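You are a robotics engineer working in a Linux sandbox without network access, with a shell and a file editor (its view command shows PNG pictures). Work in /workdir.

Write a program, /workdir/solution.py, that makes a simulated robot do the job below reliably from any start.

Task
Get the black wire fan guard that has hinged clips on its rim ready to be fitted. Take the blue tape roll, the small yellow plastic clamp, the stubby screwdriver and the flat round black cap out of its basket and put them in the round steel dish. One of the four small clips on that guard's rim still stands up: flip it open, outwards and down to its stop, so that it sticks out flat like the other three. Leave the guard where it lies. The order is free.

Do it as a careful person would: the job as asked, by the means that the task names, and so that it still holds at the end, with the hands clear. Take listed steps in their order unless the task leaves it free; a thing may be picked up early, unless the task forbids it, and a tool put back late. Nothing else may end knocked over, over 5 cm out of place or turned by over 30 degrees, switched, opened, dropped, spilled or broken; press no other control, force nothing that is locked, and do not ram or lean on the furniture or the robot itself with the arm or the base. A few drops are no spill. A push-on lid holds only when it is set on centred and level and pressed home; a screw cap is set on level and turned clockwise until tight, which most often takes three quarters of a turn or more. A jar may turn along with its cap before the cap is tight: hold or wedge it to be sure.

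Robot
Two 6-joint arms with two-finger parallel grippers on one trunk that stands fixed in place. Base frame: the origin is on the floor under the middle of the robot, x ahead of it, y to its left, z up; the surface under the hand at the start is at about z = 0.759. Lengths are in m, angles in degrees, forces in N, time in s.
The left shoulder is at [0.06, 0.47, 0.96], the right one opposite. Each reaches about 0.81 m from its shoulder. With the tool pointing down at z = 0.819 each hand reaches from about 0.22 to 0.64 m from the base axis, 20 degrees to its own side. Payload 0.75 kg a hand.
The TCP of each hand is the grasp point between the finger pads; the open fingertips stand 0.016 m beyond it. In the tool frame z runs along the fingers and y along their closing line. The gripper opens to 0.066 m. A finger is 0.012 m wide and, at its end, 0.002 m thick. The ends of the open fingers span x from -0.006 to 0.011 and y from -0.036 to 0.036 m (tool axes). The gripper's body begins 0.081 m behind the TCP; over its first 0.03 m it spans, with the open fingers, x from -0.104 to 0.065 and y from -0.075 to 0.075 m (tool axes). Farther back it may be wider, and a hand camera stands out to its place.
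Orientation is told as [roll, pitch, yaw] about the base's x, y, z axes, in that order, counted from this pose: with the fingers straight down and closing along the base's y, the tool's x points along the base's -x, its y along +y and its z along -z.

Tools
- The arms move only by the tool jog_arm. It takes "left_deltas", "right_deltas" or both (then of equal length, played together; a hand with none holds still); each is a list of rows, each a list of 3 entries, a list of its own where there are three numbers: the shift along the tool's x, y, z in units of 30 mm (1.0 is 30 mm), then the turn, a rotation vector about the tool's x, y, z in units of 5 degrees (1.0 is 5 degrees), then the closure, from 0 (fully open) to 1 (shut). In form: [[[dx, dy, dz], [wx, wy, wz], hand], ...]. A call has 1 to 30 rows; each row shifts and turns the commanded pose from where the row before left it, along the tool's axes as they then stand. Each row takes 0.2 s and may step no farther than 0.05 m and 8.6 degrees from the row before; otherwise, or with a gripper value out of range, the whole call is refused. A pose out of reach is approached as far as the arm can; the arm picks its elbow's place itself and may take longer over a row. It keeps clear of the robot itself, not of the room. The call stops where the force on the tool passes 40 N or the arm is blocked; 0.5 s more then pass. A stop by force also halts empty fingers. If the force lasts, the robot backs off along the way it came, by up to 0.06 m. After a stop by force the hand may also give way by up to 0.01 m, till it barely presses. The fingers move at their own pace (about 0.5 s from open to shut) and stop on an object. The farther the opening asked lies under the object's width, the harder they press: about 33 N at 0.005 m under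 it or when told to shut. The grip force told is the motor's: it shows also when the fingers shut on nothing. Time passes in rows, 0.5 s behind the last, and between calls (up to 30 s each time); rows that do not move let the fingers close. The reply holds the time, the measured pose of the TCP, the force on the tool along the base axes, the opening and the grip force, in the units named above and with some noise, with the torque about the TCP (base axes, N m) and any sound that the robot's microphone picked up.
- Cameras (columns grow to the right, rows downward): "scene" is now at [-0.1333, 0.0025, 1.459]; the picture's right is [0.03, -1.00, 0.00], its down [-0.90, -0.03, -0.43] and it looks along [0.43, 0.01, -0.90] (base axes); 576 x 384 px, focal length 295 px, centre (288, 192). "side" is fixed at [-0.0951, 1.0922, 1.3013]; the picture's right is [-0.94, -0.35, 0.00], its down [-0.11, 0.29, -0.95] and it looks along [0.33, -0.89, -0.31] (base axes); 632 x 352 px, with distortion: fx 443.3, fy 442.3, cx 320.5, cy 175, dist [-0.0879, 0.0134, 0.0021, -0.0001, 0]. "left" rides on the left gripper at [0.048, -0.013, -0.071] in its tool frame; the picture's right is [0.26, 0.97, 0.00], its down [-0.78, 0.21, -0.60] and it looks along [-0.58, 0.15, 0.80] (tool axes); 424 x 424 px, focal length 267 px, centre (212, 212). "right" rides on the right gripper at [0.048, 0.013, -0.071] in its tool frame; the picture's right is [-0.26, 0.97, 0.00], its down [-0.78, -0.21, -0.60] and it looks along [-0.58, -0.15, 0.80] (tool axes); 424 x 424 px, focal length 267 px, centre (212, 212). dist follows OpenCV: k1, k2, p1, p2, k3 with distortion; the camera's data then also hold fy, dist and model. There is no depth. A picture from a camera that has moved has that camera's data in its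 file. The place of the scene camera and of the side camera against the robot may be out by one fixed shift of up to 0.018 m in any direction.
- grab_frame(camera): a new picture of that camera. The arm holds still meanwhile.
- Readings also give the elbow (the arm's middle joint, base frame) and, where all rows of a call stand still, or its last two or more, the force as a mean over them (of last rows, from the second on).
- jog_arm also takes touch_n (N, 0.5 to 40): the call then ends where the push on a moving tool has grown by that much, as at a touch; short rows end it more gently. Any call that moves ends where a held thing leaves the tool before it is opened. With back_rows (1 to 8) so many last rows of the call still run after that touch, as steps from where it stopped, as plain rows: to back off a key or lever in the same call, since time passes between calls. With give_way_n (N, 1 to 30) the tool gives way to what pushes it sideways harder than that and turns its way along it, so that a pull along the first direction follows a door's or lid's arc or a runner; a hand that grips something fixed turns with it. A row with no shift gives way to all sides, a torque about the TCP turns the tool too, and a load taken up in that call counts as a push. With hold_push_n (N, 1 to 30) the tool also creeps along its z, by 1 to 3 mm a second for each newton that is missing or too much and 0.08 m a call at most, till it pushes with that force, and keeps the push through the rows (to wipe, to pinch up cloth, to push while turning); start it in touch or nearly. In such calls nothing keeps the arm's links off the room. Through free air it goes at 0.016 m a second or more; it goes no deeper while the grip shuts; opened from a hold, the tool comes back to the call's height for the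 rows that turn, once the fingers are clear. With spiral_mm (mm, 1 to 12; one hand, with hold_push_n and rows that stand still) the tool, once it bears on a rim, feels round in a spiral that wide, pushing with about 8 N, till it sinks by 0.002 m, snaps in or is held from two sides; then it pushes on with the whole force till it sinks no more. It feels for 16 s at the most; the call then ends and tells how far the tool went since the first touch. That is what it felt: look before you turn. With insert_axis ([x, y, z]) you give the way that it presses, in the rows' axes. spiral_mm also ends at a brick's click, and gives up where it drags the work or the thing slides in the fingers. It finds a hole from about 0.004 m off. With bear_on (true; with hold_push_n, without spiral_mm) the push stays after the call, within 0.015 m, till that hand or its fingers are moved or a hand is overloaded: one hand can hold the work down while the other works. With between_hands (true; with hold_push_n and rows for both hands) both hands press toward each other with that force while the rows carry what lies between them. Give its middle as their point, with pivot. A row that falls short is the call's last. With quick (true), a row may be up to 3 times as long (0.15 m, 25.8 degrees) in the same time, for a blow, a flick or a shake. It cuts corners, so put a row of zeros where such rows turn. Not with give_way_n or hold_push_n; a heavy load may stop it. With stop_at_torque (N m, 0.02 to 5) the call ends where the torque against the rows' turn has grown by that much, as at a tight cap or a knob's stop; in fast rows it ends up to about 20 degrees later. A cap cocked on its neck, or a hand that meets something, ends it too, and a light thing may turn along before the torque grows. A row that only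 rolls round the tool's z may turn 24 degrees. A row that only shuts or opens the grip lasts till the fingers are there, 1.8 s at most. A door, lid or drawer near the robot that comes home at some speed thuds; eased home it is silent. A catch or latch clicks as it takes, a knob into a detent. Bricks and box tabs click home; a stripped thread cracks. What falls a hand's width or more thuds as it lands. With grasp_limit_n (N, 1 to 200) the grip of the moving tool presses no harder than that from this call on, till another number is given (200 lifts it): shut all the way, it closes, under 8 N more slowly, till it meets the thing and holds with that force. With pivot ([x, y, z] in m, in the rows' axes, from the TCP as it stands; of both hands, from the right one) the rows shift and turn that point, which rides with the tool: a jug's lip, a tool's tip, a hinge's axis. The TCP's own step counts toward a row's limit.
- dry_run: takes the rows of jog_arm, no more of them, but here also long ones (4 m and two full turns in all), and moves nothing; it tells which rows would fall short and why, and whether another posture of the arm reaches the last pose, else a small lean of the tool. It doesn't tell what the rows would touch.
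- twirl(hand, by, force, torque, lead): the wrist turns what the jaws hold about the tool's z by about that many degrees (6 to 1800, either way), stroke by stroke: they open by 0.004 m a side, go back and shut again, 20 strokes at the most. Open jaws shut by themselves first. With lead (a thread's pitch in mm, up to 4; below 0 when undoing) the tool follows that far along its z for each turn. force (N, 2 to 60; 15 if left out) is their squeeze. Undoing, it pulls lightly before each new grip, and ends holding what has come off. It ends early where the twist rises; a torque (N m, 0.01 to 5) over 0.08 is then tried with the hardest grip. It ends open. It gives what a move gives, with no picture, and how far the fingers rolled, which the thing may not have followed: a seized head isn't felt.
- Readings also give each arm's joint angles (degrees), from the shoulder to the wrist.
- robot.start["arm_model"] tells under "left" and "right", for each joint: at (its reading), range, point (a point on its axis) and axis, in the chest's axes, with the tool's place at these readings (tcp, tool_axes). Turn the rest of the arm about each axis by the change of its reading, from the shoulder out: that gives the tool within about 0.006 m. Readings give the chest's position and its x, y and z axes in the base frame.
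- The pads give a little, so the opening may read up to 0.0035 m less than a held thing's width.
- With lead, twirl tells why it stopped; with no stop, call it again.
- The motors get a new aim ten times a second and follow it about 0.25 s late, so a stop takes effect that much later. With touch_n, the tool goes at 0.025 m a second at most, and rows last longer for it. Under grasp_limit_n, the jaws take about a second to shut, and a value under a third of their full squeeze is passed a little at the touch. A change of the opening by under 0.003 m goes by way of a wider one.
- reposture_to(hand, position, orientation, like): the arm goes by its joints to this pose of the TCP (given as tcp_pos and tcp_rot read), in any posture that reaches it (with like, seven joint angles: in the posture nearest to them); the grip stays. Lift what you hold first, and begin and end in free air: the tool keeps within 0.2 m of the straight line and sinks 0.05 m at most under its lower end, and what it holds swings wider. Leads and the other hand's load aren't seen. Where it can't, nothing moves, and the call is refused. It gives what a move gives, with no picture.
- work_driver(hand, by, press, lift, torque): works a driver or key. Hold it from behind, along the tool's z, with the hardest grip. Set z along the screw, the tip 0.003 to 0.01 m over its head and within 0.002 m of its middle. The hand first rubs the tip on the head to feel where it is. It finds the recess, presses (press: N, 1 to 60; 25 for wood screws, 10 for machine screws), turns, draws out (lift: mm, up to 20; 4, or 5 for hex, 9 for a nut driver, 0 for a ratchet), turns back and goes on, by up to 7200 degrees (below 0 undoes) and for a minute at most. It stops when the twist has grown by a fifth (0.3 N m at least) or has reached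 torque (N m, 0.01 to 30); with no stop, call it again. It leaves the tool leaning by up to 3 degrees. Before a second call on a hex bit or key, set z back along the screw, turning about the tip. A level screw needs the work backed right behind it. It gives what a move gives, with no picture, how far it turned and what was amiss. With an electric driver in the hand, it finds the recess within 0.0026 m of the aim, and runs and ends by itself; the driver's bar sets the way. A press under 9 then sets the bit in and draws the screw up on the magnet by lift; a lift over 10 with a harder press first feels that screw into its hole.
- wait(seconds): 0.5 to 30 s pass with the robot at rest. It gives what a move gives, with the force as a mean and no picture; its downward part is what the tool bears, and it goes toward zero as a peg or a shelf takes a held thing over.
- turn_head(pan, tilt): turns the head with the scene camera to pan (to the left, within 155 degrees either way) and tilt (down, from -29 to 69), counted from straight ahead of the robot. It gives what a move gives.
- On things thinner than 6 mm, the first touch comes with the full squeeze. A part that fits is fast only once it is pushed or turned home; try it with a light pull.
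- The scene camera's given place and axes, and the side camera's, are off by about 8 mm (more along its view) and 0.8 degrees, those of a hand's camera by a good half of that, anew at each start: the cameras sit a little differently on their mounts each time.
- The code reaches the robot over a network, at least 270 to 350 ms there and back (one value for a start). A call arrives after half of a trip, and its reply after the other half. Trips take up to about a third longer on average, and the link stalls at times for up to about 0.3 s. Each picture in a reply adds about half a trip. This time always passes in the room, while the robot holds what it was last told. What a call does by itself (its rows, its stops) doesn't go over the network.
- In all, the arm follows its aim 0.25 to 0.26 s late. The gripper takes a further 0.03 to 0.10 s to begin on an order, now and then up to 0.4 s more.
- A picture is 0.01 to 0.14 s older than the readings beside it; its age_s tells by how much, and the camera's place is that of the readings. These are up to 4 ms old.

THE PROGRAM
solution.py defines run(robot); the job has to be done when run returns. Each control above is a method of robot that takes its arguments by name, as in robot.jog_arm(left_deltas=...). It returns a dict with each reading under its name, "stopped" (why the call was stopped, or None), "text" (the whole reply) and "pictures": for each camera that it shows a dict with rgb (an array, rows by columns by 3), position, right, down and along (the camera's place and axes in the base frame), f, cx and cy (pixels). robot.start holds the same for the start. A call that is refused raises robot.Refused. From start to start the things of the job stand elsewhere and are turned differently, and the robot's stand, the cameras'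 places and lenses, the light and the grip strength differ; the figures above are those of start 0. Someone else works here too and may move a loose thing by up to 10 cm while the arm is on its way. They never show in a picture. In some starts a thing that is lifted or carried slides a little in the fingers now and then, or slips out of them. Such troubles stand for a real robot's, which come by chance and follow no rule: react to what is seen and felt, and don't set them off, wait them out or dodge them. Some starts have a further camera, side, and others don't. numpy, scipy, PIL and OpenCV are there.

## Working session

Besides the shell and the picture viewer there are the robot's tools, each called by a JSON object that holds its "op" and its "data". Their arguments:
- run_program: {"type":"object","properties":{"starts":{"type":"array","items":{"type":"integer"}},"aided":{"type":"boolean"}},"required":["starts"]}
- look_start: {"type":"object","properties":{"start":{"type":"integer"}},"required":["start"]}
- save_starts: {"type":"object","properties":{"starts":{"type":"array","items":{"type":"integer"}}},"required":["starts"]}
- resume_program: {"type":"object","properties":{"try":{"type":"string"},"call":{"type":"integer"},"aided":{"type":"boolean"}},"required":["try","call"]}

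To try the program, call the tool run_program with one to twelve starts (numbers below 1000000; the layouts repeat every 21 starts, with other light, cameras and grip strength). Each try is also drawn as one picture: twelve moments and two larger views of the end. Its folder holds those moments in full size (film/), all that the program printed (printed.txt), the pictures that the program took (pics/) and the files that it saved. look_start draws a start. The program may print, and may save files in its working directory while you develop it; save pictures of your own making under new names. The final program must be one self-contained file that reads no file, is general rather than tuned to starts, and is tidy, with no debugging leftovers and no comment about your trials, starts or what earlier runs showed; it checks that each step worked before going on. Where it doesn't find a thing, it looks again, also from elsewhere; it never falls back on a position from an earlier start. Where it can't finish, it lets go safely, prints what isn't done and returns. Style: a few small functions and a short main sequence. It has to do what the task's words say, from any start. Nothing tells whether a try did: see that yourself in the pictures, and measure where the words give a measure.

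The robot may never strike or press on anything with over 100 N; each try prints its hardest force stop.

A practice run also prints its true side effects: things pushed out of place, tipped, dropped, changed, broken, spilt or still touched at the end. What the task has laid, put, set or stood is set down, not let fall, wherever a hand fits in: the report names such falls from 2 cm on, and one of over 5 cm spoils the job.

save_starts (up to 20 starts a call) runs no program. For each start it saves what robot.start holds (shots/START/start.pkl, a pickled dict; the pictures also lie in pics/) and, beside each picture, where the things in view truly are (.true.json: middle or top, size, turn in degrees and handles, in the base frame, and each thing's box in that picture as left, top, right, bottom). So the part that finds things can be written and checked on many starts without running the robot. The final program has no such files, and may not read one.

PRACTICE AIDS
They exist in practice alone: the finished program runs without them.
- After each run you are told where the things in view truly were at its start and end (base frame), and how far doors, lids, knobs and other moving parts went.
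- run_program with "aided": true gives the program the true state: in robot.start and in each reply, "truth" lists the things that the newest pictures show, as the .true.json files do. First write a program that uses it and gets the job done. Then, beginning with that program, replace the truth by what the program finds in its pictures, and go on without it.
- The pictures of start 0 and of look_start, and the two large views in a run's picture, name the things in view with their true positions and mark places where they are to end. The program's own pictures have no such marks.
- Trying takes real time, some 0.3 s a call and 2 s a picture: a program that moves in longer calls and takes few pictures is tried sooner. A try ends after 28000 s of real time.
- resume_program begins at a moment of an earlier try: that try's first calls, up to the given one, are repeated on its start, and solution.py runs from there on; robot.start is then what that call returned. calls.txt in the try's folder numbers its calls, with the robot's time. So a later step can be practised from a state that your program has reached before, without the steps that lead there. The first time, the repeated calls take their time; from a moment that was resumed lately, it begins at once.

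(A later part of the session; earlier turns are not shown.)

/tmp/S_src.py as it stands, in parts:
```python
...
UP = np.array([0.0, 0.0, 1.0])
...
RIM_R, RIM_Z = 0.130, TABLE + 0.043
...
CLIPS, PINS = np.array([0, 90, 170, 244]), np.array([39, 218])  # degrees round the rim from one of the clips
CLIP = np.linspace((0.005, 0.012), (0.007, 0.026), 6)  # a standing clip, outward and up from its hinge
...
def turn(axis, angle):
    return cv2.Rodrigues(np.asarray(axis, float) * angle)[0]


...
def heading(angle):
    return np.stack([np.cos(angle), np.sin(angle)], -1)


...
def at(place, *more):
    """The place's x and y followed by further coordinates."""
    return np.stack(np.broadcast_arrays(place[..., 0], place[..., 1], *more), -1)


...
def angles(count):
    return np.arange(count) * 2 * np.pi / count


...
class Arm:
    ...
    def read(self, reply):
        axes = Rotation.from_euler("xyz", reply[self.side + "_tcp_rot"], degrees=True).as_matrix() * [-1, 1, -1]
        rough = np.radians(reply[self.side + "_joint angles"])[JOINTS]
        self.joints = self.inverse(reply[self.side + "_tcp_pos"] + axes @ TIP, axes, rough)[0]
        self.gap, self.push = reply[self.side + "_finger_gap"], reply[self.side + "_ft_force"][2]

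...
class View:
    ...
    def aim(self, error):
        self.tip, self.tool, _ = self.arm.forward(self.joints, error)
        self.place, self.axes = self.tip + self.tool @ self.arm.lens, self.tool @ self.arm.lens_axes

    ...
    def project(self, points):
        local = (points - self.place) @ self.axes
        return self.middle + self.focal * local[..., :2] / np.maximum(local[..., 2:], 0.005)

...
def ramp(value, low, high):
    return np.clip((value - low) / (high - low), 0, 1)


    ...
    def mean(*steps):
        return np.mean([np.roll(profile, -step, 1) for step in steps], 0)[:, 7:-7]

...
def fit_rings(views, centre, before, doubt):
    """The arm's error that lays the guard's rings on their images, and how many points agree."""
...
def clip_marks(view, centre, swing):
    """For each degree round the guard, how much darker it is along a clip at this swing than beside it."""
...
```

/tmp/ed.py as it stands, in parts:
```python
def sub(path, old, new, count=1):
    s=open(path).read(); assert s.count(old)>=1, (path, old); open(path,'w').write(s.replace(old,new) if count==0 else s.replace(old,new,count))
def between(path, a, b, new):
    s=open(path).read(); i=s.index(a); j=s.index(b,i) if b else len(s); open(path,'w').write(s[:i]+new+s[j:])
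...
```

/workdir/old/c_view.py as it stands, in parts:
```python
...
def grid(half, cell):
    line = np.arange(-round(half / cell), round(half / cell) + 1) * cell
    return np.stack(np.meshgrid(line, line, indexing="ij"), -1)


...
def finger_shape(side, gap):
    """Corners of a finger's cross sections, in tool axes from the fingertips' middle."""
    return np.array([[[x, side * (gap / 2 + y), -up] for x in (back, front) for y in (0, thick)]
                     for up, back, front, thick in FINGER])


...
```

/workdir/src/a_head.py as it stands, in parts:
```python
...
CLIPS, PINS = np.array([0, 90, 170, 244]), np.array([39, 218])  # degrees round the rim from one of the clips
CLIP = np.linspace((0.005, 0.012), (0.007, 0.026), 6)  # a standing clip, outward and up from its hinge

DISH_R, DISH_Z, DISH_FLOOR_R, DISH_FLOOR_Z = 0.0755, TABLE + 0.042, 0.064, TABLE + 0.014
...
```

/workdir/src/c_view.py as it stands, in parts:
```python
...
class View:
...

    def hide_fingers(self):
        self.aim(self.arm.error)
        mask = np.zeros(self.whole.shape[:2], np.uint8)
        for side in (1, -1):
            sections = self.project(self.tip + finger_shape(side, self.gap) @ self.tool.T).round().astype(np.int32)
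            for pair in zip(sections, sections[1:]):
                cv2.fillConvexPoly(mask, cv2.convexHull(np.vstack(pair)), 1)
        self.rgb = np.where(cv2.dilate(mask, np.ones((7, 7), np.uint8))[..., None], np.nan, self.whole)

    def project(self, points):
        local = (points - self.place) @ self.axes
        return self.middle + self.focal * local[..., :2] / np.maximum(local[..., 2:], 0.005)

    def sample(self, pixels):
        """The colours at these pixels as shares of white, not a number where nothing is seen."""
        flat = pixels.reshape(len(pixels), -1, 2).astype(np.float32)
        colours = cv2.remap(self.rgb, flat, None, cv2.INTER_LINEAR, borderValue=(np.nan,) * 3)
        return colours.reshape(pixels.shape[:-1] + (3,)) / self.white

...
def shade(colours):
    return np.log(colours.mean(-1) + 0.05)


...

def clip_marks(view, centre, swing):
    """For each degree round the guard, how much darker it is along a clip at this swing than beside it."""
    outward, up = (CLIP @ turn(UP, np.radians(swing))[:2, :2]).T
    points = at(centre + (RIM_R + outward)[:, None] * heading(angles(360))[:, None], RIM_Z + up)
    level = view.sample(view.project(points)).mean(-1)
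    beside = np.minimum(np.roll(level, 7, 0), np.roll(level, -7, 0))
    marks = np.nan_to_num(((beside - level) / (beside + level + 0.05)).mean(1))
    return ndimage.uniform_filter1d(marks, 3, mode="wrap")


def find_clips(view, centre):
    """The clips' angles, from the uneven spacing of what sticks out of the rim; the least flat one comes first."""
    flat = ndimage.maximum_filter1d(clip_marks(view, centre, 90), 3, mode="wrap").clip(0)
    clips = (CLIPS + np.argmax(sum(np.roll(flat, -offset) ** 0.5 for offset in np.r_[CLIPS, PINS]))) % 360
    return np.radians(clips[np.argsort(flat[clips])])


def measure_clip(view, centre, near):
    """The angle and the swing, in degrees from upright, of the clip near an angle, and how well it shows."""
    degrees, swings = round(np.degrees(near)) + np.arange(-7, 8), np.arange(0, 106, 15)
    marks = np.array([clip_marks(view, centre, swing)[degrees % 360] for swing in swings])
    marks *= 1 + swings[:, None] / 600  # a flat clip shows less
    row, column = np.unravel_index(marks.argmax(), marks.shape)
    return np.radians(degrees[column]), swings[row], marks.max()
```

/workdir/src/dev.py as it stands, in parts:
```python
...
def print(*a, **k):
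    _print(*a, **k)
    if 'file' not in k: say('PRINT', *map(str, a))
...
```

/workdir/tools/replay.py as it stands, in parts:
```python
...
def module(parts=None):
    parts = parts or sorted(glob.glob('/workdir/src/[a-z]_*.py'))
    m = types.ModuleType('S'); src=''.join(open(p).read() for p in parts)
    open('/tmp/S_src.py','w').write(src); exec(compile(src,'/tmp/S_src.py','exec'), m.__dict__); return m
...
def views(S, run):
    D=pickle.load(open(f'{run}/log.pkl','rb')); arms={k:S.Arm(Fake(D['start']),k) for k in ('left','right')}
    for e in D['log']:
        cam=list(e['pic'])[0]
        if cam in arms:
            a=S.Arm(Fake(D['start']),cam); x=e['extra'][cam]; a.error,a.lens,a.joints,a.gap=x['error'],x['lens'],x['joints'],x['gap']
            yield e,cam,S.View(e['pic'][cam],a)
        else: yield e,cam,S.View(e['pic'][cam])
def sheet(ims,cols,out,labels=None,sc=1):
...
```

View /tmp/a.png

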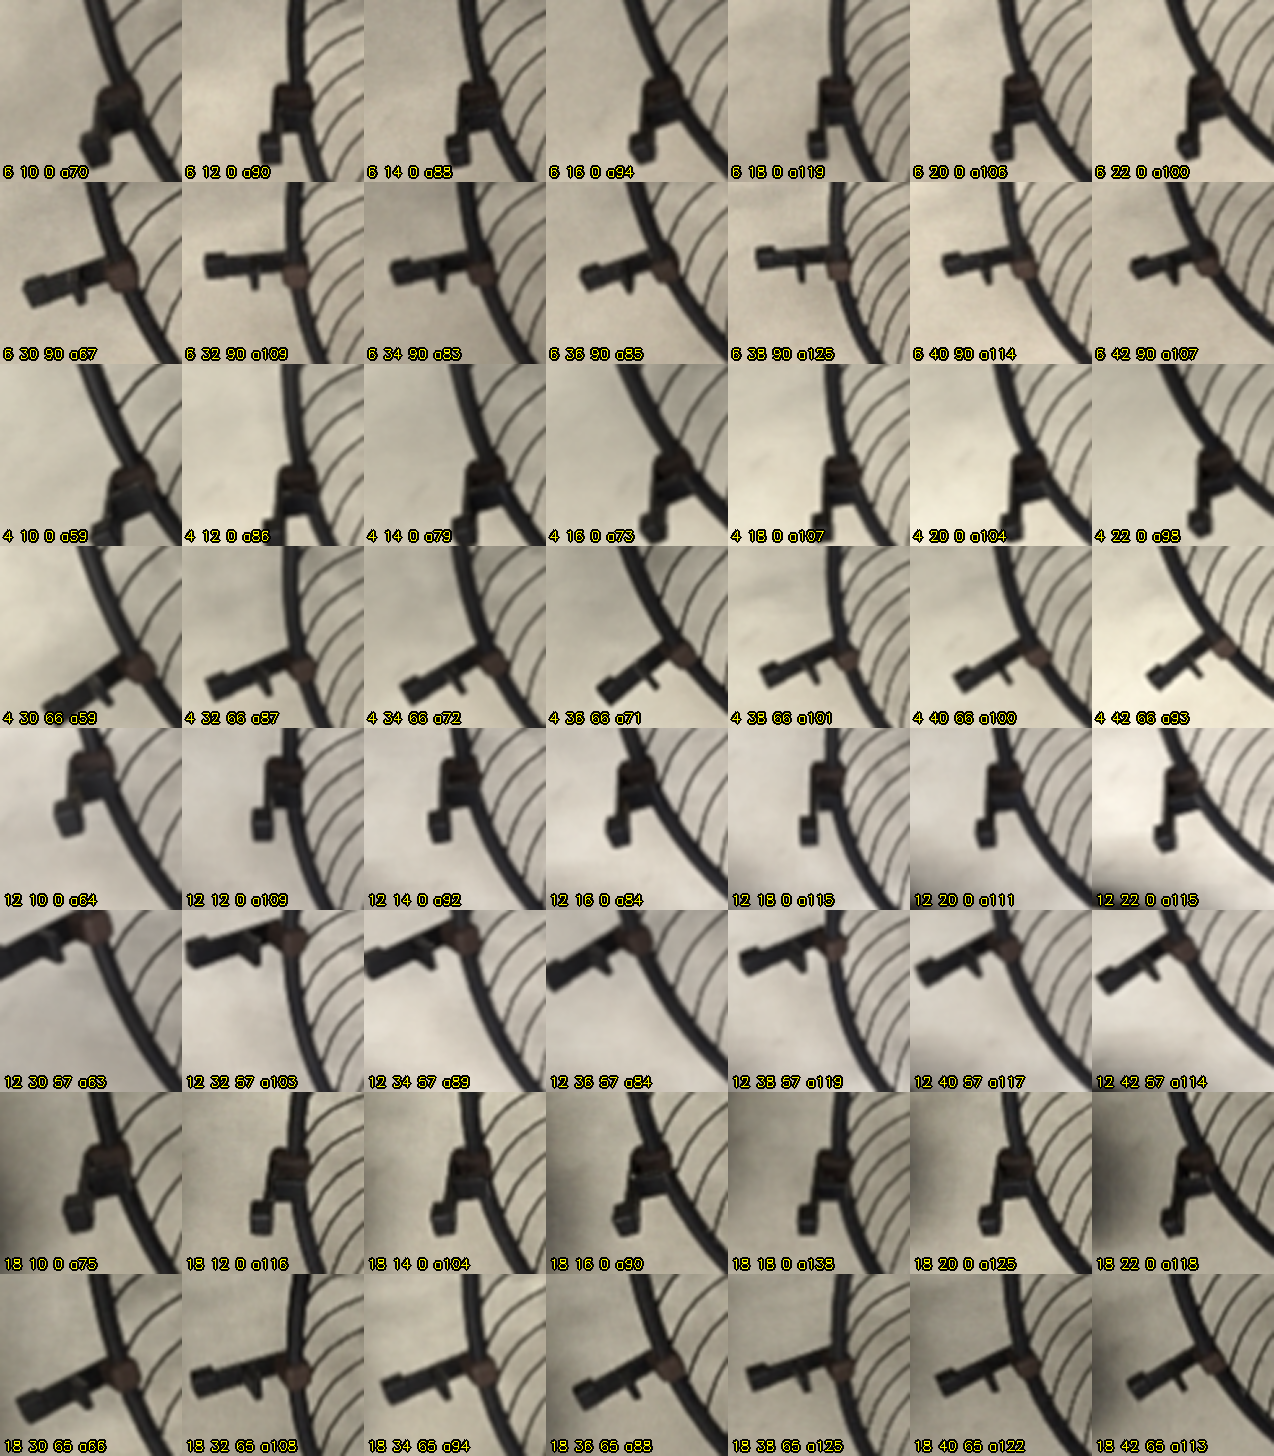

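```bash
cd /workdir; export OMP_NUM_THREADS=1; cat > tools/clipdata.py <<'E'
import sys; sys.path.insert(0,'/workdir/tools')
from replay import *
def load(S):
    out=[]
    for s in ('6','27','4','12','18','8'):
        k=0
        for e,c,v in views(S,'/workdir/runs/014_start'+s):
            if 'candidate_views' not in e['why']: continue
            err,ag=S.fit_rings([v],e['guard'],v.arm.error,[0.005,0.005,0.01,0.01,0.001]); v.aim(err)
            out.append((s,k%7,k//7,e['truth']['left front guard clip']['now'],e['guard'],v)); k+=1
    return out
E
python3 - <<'E'
import sys; sys.path.insert(0,'/workdir/tools')
from clipdata import *
S=module(); D=load(S)
sw=np.arange(-10,121,5); deg=256+np.arange(-12,13)
rows={}
for s,k,after,now,g,v in D:
    m=np.array([S.clip_marks(v,g,x)[deg] for x in sw]); r,c=np.unravel_index(m.argmax(),m.shape)
    rows.setdefault((s,int(now),after),[]).append(f'{sw[r]:4d}/{deg[c]}/{m.max():.2f}')
for k,r in rows.items(): print(k,*r,sep='  ')
E
```

```text
('6', 0, 0)   -10/257/0.61    -5/257/0.64   -10/256/0.69   -10/257/0.67    -5/256/0.66   -10/255/0.68   -10/257/0.66
('6', 90, 1)   110/260/0.53   105/260/0.53   105/260/0.55   100/260/0.56   105/260/0.51   100/260/0.54   100/260/0.59
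('27', 0, 0)   -10/257/0.64    -5/256/0.66   -10/256/0.67   -10/257/0.66    -5/256/0.71   -10/255/0.65   -10/257/0.67
('27', 90, 1)   100/260/0.52   105/261/0.54   105/261/0.56   105/261/0.57   105/261/0.53   100/261/0.56   100/261/0.59
('4', 0, 0)    -5/260/0.62   -10/257/0.67   -10/258/0.66   -10/259/0.64    -5/259/0.69   -10/258/0.68   -10/259/0.65
('4', 66, 1)    90/264/0.53    90/265/0.51    90/265/0.52    85/264/0.50    90/266/0.52    85/265/0.54    80/264/0.51
('12', 0, 0)   -10/250/0.56    -5/249/0.62    -5/251/0.66   -10/250/0.63    -5/248/0.57    -5/250/0.67   -10/250/0.63
('12', 57, 1)   105/253/0.53   115/255/0.56   100/254/0.56    85/253/0.56   100/255/0.51    85/254/0.55    80/253/0.52
('18', 0, 0)   -10/253/0.61    -5/252/0.66   -10/252/0.69   -10/253/0.66    -5/252/0.68   -10/252/0.68   -10/253/0.66
('18', 65, 1)    95/261/0.53    95/262/0.53    95/262/0.52    85/261/0.51    95/263/0.54    85/262/0.55    80/261/0.48
('8', 0, 0)   -10/249/0.54    -5/250/0.55    -5/249/0.67   -10/249/0.69    -5/249/0.46    -5/249/0.70   -10/249/0.71
('8', 0, 1)   -10/250/0.60    -5/250/0.59    -5/250/0.63   -10/249/0.64    -5/248/0.61    -5/250/0.68   -10/249/0.68
```

```bash
cd /workdir; export OMP_NUM_THREADS=1; cat > tools/clipfit.py <<'E'
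import sys; sys.path.insert(0,'/workdir/tools')
from clipdata import *
from scipy.optimize import least_squares
S=module(); D=load(S); np.set_printoptions(precision=2,suppress=True,linewidth=200)
A0={'6':259,'27':259,'4':261,'12':252,'18':256,'8':251}
N=70; K=4
def poly(im,pix): cv2.fillConvexPoly(im,cv2.convexHull((pix*16).round().astype(np.int32)),1,shift=4)
items=[]
for s,k,after,now,g,v in D:
    if k in (4,5): continue
    a=np.radians(A0[s]); p=v.project(S.at(g+(S.RIM_R+0.008)*S.heading(a),S.RIM_Z+0.006)).round().astype(int)-N//2
    im=v.whole[p[1]:p[1]+N,p[0]:p[0]+N].mean(-1); lo,hi=np.percentile(im,(4,75))
    dark=S.ramp(im,hi*0.85,lo+0.25*(hi-lo))
    inside=np.zeros((N,N),np.uint8)
    poly(inside,v.project(S.at(g+(S.RIM_R+0.0035)*S.heading(a+np.linspace(-1,1,60)),S.RIM_Z))-p)
    items.append((s,k,now,g,v,p,dark,inside==0,a))
def render(boxes,it,a,now,dr=0):
    s,k,_,g,v,p,dark,out,_=it
    im=np.zeros((N*K,N*K),np.uint8); sw=np.radians(now)
    for u0,u1,w0,w1,t in boxes:
        P=np.array([[u,w,tt] for u in (u0,u1) for w in (w0,w1) for tt in (-t,t)])*1e-3
        o=P[:,0]*np.cos(sw)+P[:,1]*np.sin(sw); up=-P[:,0]*np.sin(sw)+P[:,1]*np.cos(sw)
        W=S.at(g+(S.RIM_R+dr+o)[:,None]*S.heading(a)+P[:,2:]*S.heading(a+np.pi/2),S.RIM_Z+up)
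        poly(im,(v.project(W)-p+0.5)*K-0.5)
    return cv2.GaussianBlur(cv2.resize(im.astype(np.float32),(N,N),interpolation=cv2.INTER_AREA),(0,0),0.8)
B=np.array([[3,6,0,24,3],[3,9,21,26,3],[-4,4,9,11,3],[-4,4,-4,4,3]],float)
ang=[it[-1] for it in items]
for rnd in range(4):
    for i,it in enumerate(items):
        c=ang[i]+np.radians(np.arange(-4,4.1,0.25)/(1+rnd))
        ang[i]=c[np.argmin([(((render(B,it,a,it[2])-it[6])*it[7])**2).sum() for a in c])]
    def cost(B): return sum((((render(B,it,a,it[2])-it[6])*it[7])**2).sum() for it,a in zip(items,ang))
    best=cost(B)
    for step in (1,0.5,0.25)[:1+min(rnd,2)]:
        for idx in np.ndindex(B.shape):
            for sg in (1,-1):
                while True:
                    T=B.copy(); T[idx]+=sg*step; c=cost(T)
                    if c<best: B,best=T,c
                    else: break
    print(best/len(items)); print(B)
print(np.degrees(ang).reshape(-1,5))
ims=[np.dstack([it[6],render(B,it,a,it[2]),it[6]*it[7]])*255 for it,a in zip(items,ang)]
sheet(ims,10,'/tmp/a.png',None,2)
E
time python3 tools/clipfit.py
```

```text
65.4962478852086
[[ 4.  5.  1. 25.  3.]
 [ 6.  7. 19. 25.  3.]
 [-2.  4. 10. 12.  3.]
 [ 0.  4.  0.  3.  3.]]
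50.19275094218603
[[ 4.   5.5  2.  23.5  2.5]
 [ 4.   8.  20.  23.5  3. ]
 [-2.5  4.  10.  12.   3.5]
 [-3.   4.5  0.5  3.   3. ]]
47.44201967119075
[[ 4.    5.75  0.75 23.5   2.5 ]
 [ 4.    8.   19.75 23.5   2.75]
 [-2.25  4.25 10.   11.5   3.5 ]
 [-3.25  4.5   0.    3.25  3.  ]]
45.637472931176035
[[ 4.    5.75  0.   23.25  2.5 ]
 [ 4.    8.   19.   23.5   2.75]
 [-2.25  4.   10.   11.5   3.25]
 [-2.75  4.5  -0.5   3.25  3.  ]]
[[258.62 258.58 258.77 258.58 258.65]
 [258.56 258.25 258.46 258.6  258.54]
 [258.65 258.42 258.69 258.71 258.67]
 [259.21 259.27 259.19 259.21 259.25]
 [260.52 260.73 260.58 260.46 260.65]
 [262.08 262.46 262.4  262.33 262.33]
 [252.33 252.21 252.17 252.29 252.21]
 [250.62 250.81 250.83 250.9  250.9 ]
 [255.46 255.56 255.54 255.46 255.42]
 [259.06 259.19 259.13 259.21 259.15]
 [251.71 251.69 251.73 251.85 251.83]
 [251.27 251.48 251.6  251.58 251.67]]
real	0m16.032s
user	0m15.738s
sys	0m0.288s
```

View /tmp/a.png

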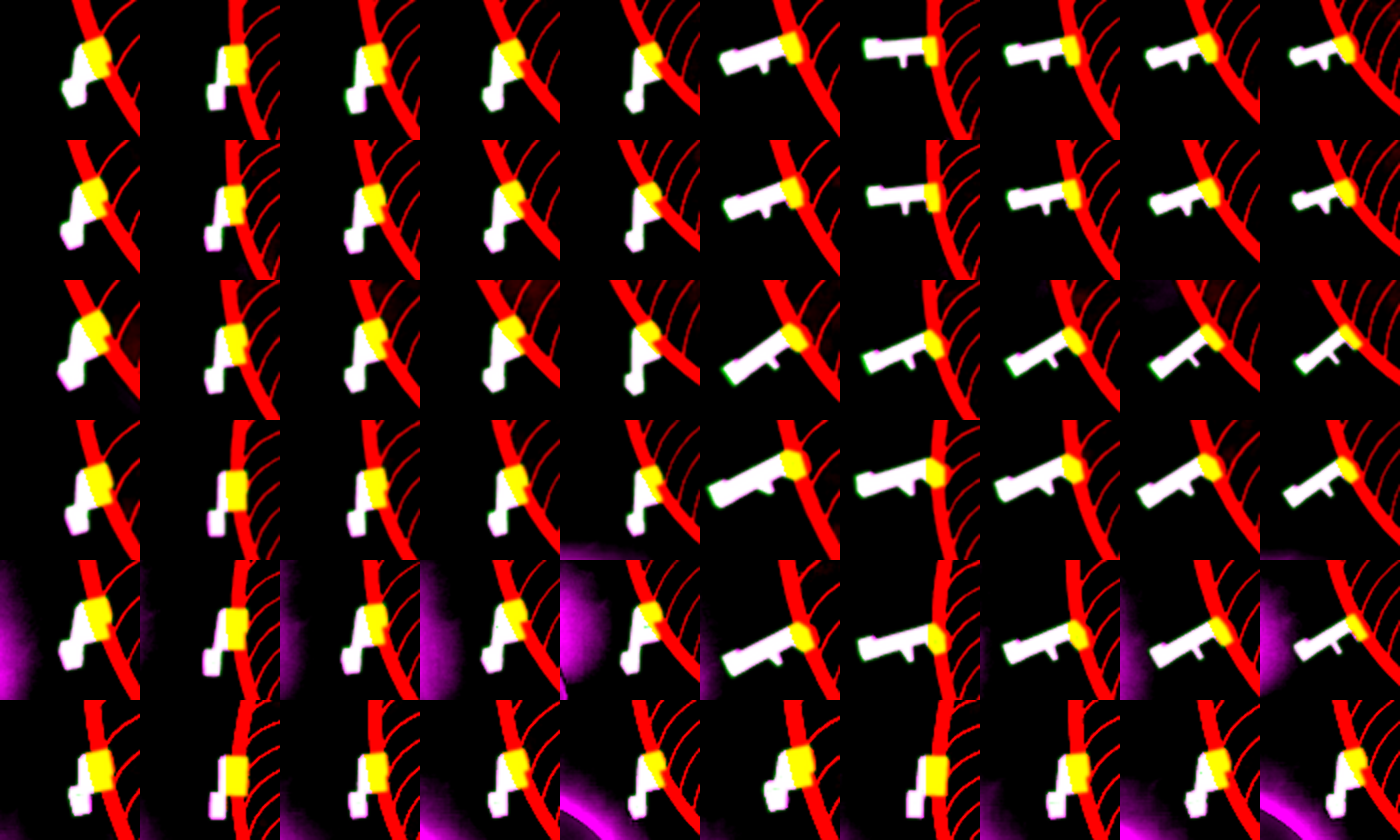

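```bash
cd /workdir; export OMP_NUM_THREADS=1; cp -r src old/src_014; cat tools/plansim.py | head -50; python3 - <<'E'
exec(open('/workdir/tools/ed.py').read())
sub(A,"CLIP = np.linspace((0.005, 0.012), (0.007, 0.026), 6)  # a standing clip, outward and up from its hinge\n",
"""CLIP = np.array([[[outward, up, along] for outward in outwards for up in ups for along in (-0.0027, 0.0027)]
                 for outwards, ups in (((0.004, 0.0058), (0, 0.0235)), ((0.004, 0.008), (0.019, 0.0235)),
                                       ((-0.0022, 0.004), (0.01, 0.0115)))])  # a standing clip's boxes, from its hinge
""")
s=open(C).read(); i=s.index("def clip_marks(")
s=s[:i]+'''def find_clips(view, centre):
    """The clips' angles, from the uneven spacing of what sticks out of the rim; the least flat one comes first."""
    radii = RIM_R + np.linspace(0.012, 0.026, 6)
    level = view.sample(view.project(at(centre + radii[:, None] * heading(angles(360))[:, None], RIM_Z - 0.006))).mean(-1)
    beside = np.minimum(np.roll(level, 7, 0), np.roll(level, -7, 0))
    marks = np.nan_to_num(((beside - level) / (beside + level + 0.05)).mean(1))
    marks = ndimage.maximum_filter1d(ndimage.uniform_filter1d(marks, 3, mode="wrap"), 3, mode="wrap").clip(0)
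    clips = (CLIPS + np.argmax(sum(np.roll(marks, -offset) ** 0.5 for offset in np.r_[CLIPS, PINS]))) % 360
    return np.radians(clips[np.argsort(marks[clips])])


def measure_clip(view, centre, near):
    """The angle of the clip near an angle, its swing from upright, and how well its outline fits what is dark."""
    def outline(angle, swing):
        outward, up, along = np.moveaxis(CLIP @ turn(UP, swing), -1, 0)[..., None]
        places = centre + (RIM_R + outward) * heading(angle) + along * heading(angle + np.pi / 2)
        return view.cover(at(places, RIM_Z + up[..., 0])) & outside

    level = np.nan_to_num(shade(view.rgb / view.white), nan=-3.0)
    dark = 2 * ramp(cv2.morphologyEx(level, cv2.MORPH_BLACKHAT, np.ones((25, 25), np.uint8)), 0.3, 1.1) - 1
    outside = ~view.cover([at(centre + (RIM_R + 0.0035) * heading(near + np.linspace(-0.7, 0.7, 40)), RIM_Z)])
    best = np.array([near, 0.85])
    for halves in ([0.18, 0.9], [0.025, 0.2]):
        trials = best + grid(1, 0.1).reshape(-1, 2) * halves
        best = max(trials, key=lambda trial: dark[outline(*trial)].sum())
    return *best, dark[outline(*best)].sum() / max(outline(*best).sum(), 50)
'''
open(C,'w').write(s)
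between(C,"    def hide_fingers(self):","    def project(self, points):",'''    def hide_fingers(self):
        self.aim(self.arm.error)
        fingers = [self.tip + finger_shape(side, self.gap) @ self.tool.T for side in (1, -1)]
        mask = self.cover(np.vstack(pair) for sections in fingers for pair in zip(sections, sections[1:]))
        self.rgb = np.where(ndimage.maximum_filter(mask, 7)[..., None], np.nan, self.whole)

    def cover(self, bodies):
        """The pixels that convex bodies cover, each given by its corners."""
        mask = np.zeros(self.whole.shape[:2], np.uint8)
        for corners in bodies:
            cv2.fillConvexPoly(mask, cv2.convexHull((16 * self.project(corners)).round().astype(np.int32)), 1, shift=4)
        return mask > 0

''')
E
cat tools/ed.py; sed -n 18,36p src/c_view.py
python3 - <<'E'
import sys,time; sys.path.insert(0,'/workdir/tools')
from clipdata import *
S=module(); D=load(S)
rows={}; t=time.time()
for s,k,after,now,g,v in D:
    a,sw,f=S.measure_clip(v,g,np.radians(256))
    rows.setdefault((s,int(now),after),[]).append(f'{np.degrees(sw):4.0f}/{np.degrees(a):.1f}/{f:.2f}')
for k,r in rows.items(): print(k,*r,sep='  ')
print((time.time()-t)/len(D))
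E
```

```text
import sys,time; sys.path.insert(0,'/workdir/tools')
from replay import *
from common import *
S=module(); np.set_printoptions(precision=3,suppress=True,linewidth=200)
NAMES=dict(zip(("stubby screwdriver","black cap","tape roll","yellow clamp"),('stubby screwdriver','base cap','insulating tape','plain yoke clamp')))
ims=[];lab=[]
for s in map(int,sys.argv[2:]):
    st=load(s); T=truth(s); v=S.View(st['pictures']['scene']); B=S.Bench(); t0=time.time(); ok=B.chart(v)
    g0=np.array(T['rear fan guard']['centre'][:2]); d0=np.array(T['steel parts dish']['centre'][:2])
    print(s,ok,np.round(B.scores,2),g0,d0,((B.guard-g0)*1e3).round(),((B.dish-d0-B.guard+g0)*1e3).round(),round(time.time()-t0,1))
    if sys.argv[1]=='chart': continue
    arms=[S.Arm(Fake(st),k) for k in ('left','right')]
    for a in arms: a.error[2:4]=B.guard-g0
    for t in B.things:
        k=T[NAMES[t.name]]; y=np.radians(k['yaw']); t.spot=np.r_[np.array(k['centre'][:2])+B.guard-g0-(0.0165*S.heading(y) if 'screw' in t.name else 0),y]
    mid=(B.guard+B.dish)/2+[0,-0.02]; c=0.0011
    p,col=v.plan(mid,S.TABLE,0.24,c); im=np.nan_to_num(col*200).clip(0,255).astype(np.uint8).copy()
    im[np.abs(B.open_space(p))<0.006]=(255,0,0); im[np.abs(B.look_up(B.to_edge,p)-0.005)<0.002]=(0,160,0)
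    px=lambda q: tuple(int(x) for x in ((q[:2]-p[0,0])/c)[::-1])
    cv2.circle(im,px(B.dish),int(S.DISH_FLOOR_R/c),(255,255,255),1)
    for t in B.things:
        for leg in range(3):
            t0=time.time(); arm,grip,a,b=B.plan(t,arms); t.spot=b
            pa,pb=B.hold(t,a,*grip),B.hold(t,b,*grip)
            el=[int(np.degrees(arm.inverse(q[:3]+[0,0,0.07],S.attitude(*q[3:]),arm.joints,arm.error)[0][2])) for q in (pa,pb)]
            gap=0.002-0.0015*np.log(np.expm1(B.tightness(S.at(t.discs(b),B.floor(b)+t.under),t.radii,b,B.neighbours(t))/4))
            print('   ',t.name[-6:],arm.side[0],'lean',grip[1],'yaw',np.degrees(S.wrap(np.array([pa[3],pb[3]]))).round(),'dish' if B.in_dish(b) else b[:2],'cost',np.round(B.debug,1),'gap',round(gap*1e3,1),'body',round(B.open_space(S.carried(pb,S.BODY)).min(),3),'elbow',el,round(time.time()-t0,1))
            colr=(255,0,255) if arm.side=='left' else (0,255,255)
            for q,r in zip(t.discs(b),t.radii): cv2.circle(im,px(q),int(r/c),colr,1)
            f=S.carried(pb,np.array([[0,-t.width/2-0.006,0],[0,t.width/2+0.006,0]])); cv2.line(im,px(f[0]),px(f[1]),(255,255,0),1)
            if B.in_dish(b): break
    ims.append(im[::-1,::-1]); lab.append(s)
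if ims: sheet(ims,4,'/tmp/a.png',lab)
def sub(path, old, new, count=1):
    s=open(path).read(); assert s.count(old)>=1, (path, old); open(path,'w').write(s.replace(old,new) if count==0 else s.replace(old,new,count))
def between(path, a, b, new):
    s=open(path).read(); i=s.index(a); j=s.index(b,i) if b else len(s); open(path,'w').write(s[:i]+new+s[j:])
A,B,C,D,E,F=['/workdir/src/'+n for n in ('a_head.py','b_arm.py','c_view.py','d_things.py','e_bench.py','f_job.py')]
        self.tip, self.tool, _ = self.arm.forward(self.joints, error)
        self.place, self.axes = self.tip + self.tool @ self.arm.lens, self.tool @ self.arm.lens_axes

    def hide_fingers(self):
        self.aim(self.arm.error)
        fingers = [self.tip + finger_shape(side, self.gap) @ self.tool.T for side in (1, -1)]
        mask = self.cover(np.vstack(pair) for sections in fingers for pair in zip(sections, sections[1:]))
        self.rgb = np.where(ndimage.maximum_filter(mask, 7)[..., None], np.nan, self.whole)

    def cover(self, bodies):
        """The pixels that convex bodies cover, each given by its corners."""
        mask = np.zeros(self.whole.shape[:2], np.uint8)
        for corners in bodies:
            cv2.fillConvexPoly(mask, cv2.convexHull((16 * self.project(corners)).round().astype(np.int32)), 1, shift=4)
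        return mask > 0

    def project(self, points):
        local = (points - self.place) @ self.axes
        return self.middle + self.focal * local[..., :2] / np.maximum(local[..., 2:], 0.005)
('6', 0, 0)    -2/258.6/0.75    -2/258.5/0.69    -2/258.5/0.65    -2/258.8/0.72    -2/258.3/0.63    -2/258.5/0.67    -2/258.5/0.66
('6', 90, 1)    92/258.8/0.71    97/258.8/0.63    94/259.0/0.63    93/259.0/0.64    98/258.8/0.54    95/259.0/0.55    93/259.0/0.56
('27', 0, 0)    -0/258.8/0.74    -0/258.5/0.70     1/258.8/0.70    -0/259.0/0.72    -0/258.7/0.67    -0/258.7/0.73    -0/258.7/0.71
('27', 90, 1)    93/259.4/0.72    96/259.5/0.65    93/259.5/0.65    92/259.4/0.66    95/259.5/0.60    93/259.7/0.58    92/259.4/0.61
('4', 0, 0)    -0/260.6/0.73    -0/260.9/0.68    -0/260.6/0.69    -1/260.6/0.71    -1/260.9/0.68    -1/260.9/0.73    -0/261.0/0.70
('4', 66, 1)    77/262.6/0.67    74/263.1/0.57    76/263.1/0.62    72/262.9/0.55    78/263.6/0.53    71/263.1/0.54    72/262.8/0.51
('12', 0, 0)    -0/252.5/0.76    -0/252.3/0.75    -0/252.2/0.74    -0/252.3/0.72     1/252.2/0.62    -0/252.0/0.70    -1/252.2/0.72
('12', 57, 1)    70/251.1/0.76    58/251.0/0.66    65/251.3/0.68    62/251.1/0.67    58/250.8/0.58    62/251.1/0.62    62/251.4/0.60
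('18', 0, 0)    -0/255.6/0.76     1/255.7/0.75    -0/255.7/0.76    -0/255.7/0.74     1/255.9/0.72    -0/255.7/0.72    -0/255.7/0.68
('18', 65, 1)    70/259.4/0.74    71/259.7/0.70    72/259.7/0.68    69/259.5/0.70    71/259.8/0.65    70/259.7/0.64    69/259.4/0.59
('8', 0, 0)    -1/251.7/0.88    -0/251.7/0.93    -0/251.9/0.83    -1/251.9/0.87    -0/251.7/0.93    -0/251.9/0.81    -0/252.2/0.81
('8', 0, 1)    -1/251.3/0.84    -0/251.4/0.89    -0/251.7/0.89    -1/251.6/0.85    -0/251.6/0.88    -0/251.7/0.82    -0/251.9/0.82
0.13271250895091466
```

```bash
cd /workdir; export OMP_NUM_THREADS=1; python3 - <<'E'
import sys,time; sys.path.insert(0,'/workdir/tools')
from clipdata import *
S=module(); D=[d for d in load(S) if d[1] in (2,3,6)]
def mk(b,t): return np.array([[[o,u,a] for o in os_ for u in us for a in (-t,t)] for os_,us in b])
for name,b,t in (('base',(((0.004, 0.0058), (0, 0.0235)), ((0.004, 0.008), (0.019, 0.0235)),((-0.0022, 0.004), (0.01, 0.0115))),0.0027),
   ('thin',(((0.0042, 0.0055), (0, 0.0232)), ((0.0042, 0.0077), (0.0193, 0.0232)),((-0.002, 0.004), (0.0102, 0.0112))),0.0024),
   ('thin2',(((0.0042, 0.0055), (0, 0.023)), ((0.0042, 0.0075), (0.0195, 0.023)),((-0.002, 0.004), (0.0105, 0.011))),0.002),
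   ('two',(((0.0042, 0.0055), (0, 0.023)), ((0.0042, 0.0075), (0.0195, 0.023))),0.0022)):
    S.CLIP=mk(b,t); rows={}
    for s,k,after,now,g,v in D:
        a,sw,f=S.measure_clip(v,g,np.radians(256))
        rows.setdefault((s,int(now),after),[]).append(f'{np.degrees(sw)-now:4.0f}/{f:.2f}')
    print(name)
    for k,r in rows.items():
        if k[1]>0 or k[0]=='8': print(k,*r,sep='  ')
E
```

```text
base
('6', 90, 1)     4/0.63     3/0.64     3/0.56
('27', 90, 1)     3/0.65     2/0.66     2/0.61
('4', 66, 1)     9/0.62     5/0.55     5/0.51
('12', 57, 1)     7/0.68     5/0.67     5/0.60
('18', 65, 1)     7/0.68     4/0.70     4/0.59
('8', 0, 0)    -0/0.83    -1/0.87    -0/0.81
('8', 0, 1)    -0/0.89    -1/0.85    -0/0.82
thin
('6', 90, 1)     3/0.82     3/0.85     1/0.78
('27', 90, 1)     1/0.82     1/0.82     2/0.81
('4', 66, 1)     3/0.76     5/0.76     4/0.73
('12', 57, 1)     0/0.84     1/0.83     2/0.84
('18', 65, 1)     3/0.86     3/0.88     1/0.84
('8', 0, 0)     1/0.93    -0/0.97     1/0.96
('8', 0, 1)     1/0.96    -0/0.96     1/0.95
thin2
('6', 90, 1)     2/0.95     2/0.96     2/0.91
('27', 90, 1)     2/0.97     2/0.98     1/0.94
('4', 66, 1)     2/0.91     3/0.87     2/0.82
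('12', 57, 1)     0/0.95     1/0.96     2/0.95
('18', 65, 1)     0/0.98     4/0.96     3/0.94
('8', 0, 0)     1/0.98     1/0.98     2/0.97
('8', 0, 1)     1/0.97     1/0.97     2/0.96
two
('6', 90, 1)     3/0.91     2/0.93     2/0.84
('27', 90, 1)     2/0.91    -0/0.89     1/0.90
('4', 66, 1)     3/0.90     4/0.86     3/0.82
('12', 57, 1)     2/0.93     1/0.91     4/0.90
('18', 65, 1)     1/0.94     0/0.92     1/0.90
('8', 0, 0)     1/0.98    -0/0.98     1/0.98
('8', 0, 1)     1/0.96     1/0.96     1/0.97
```

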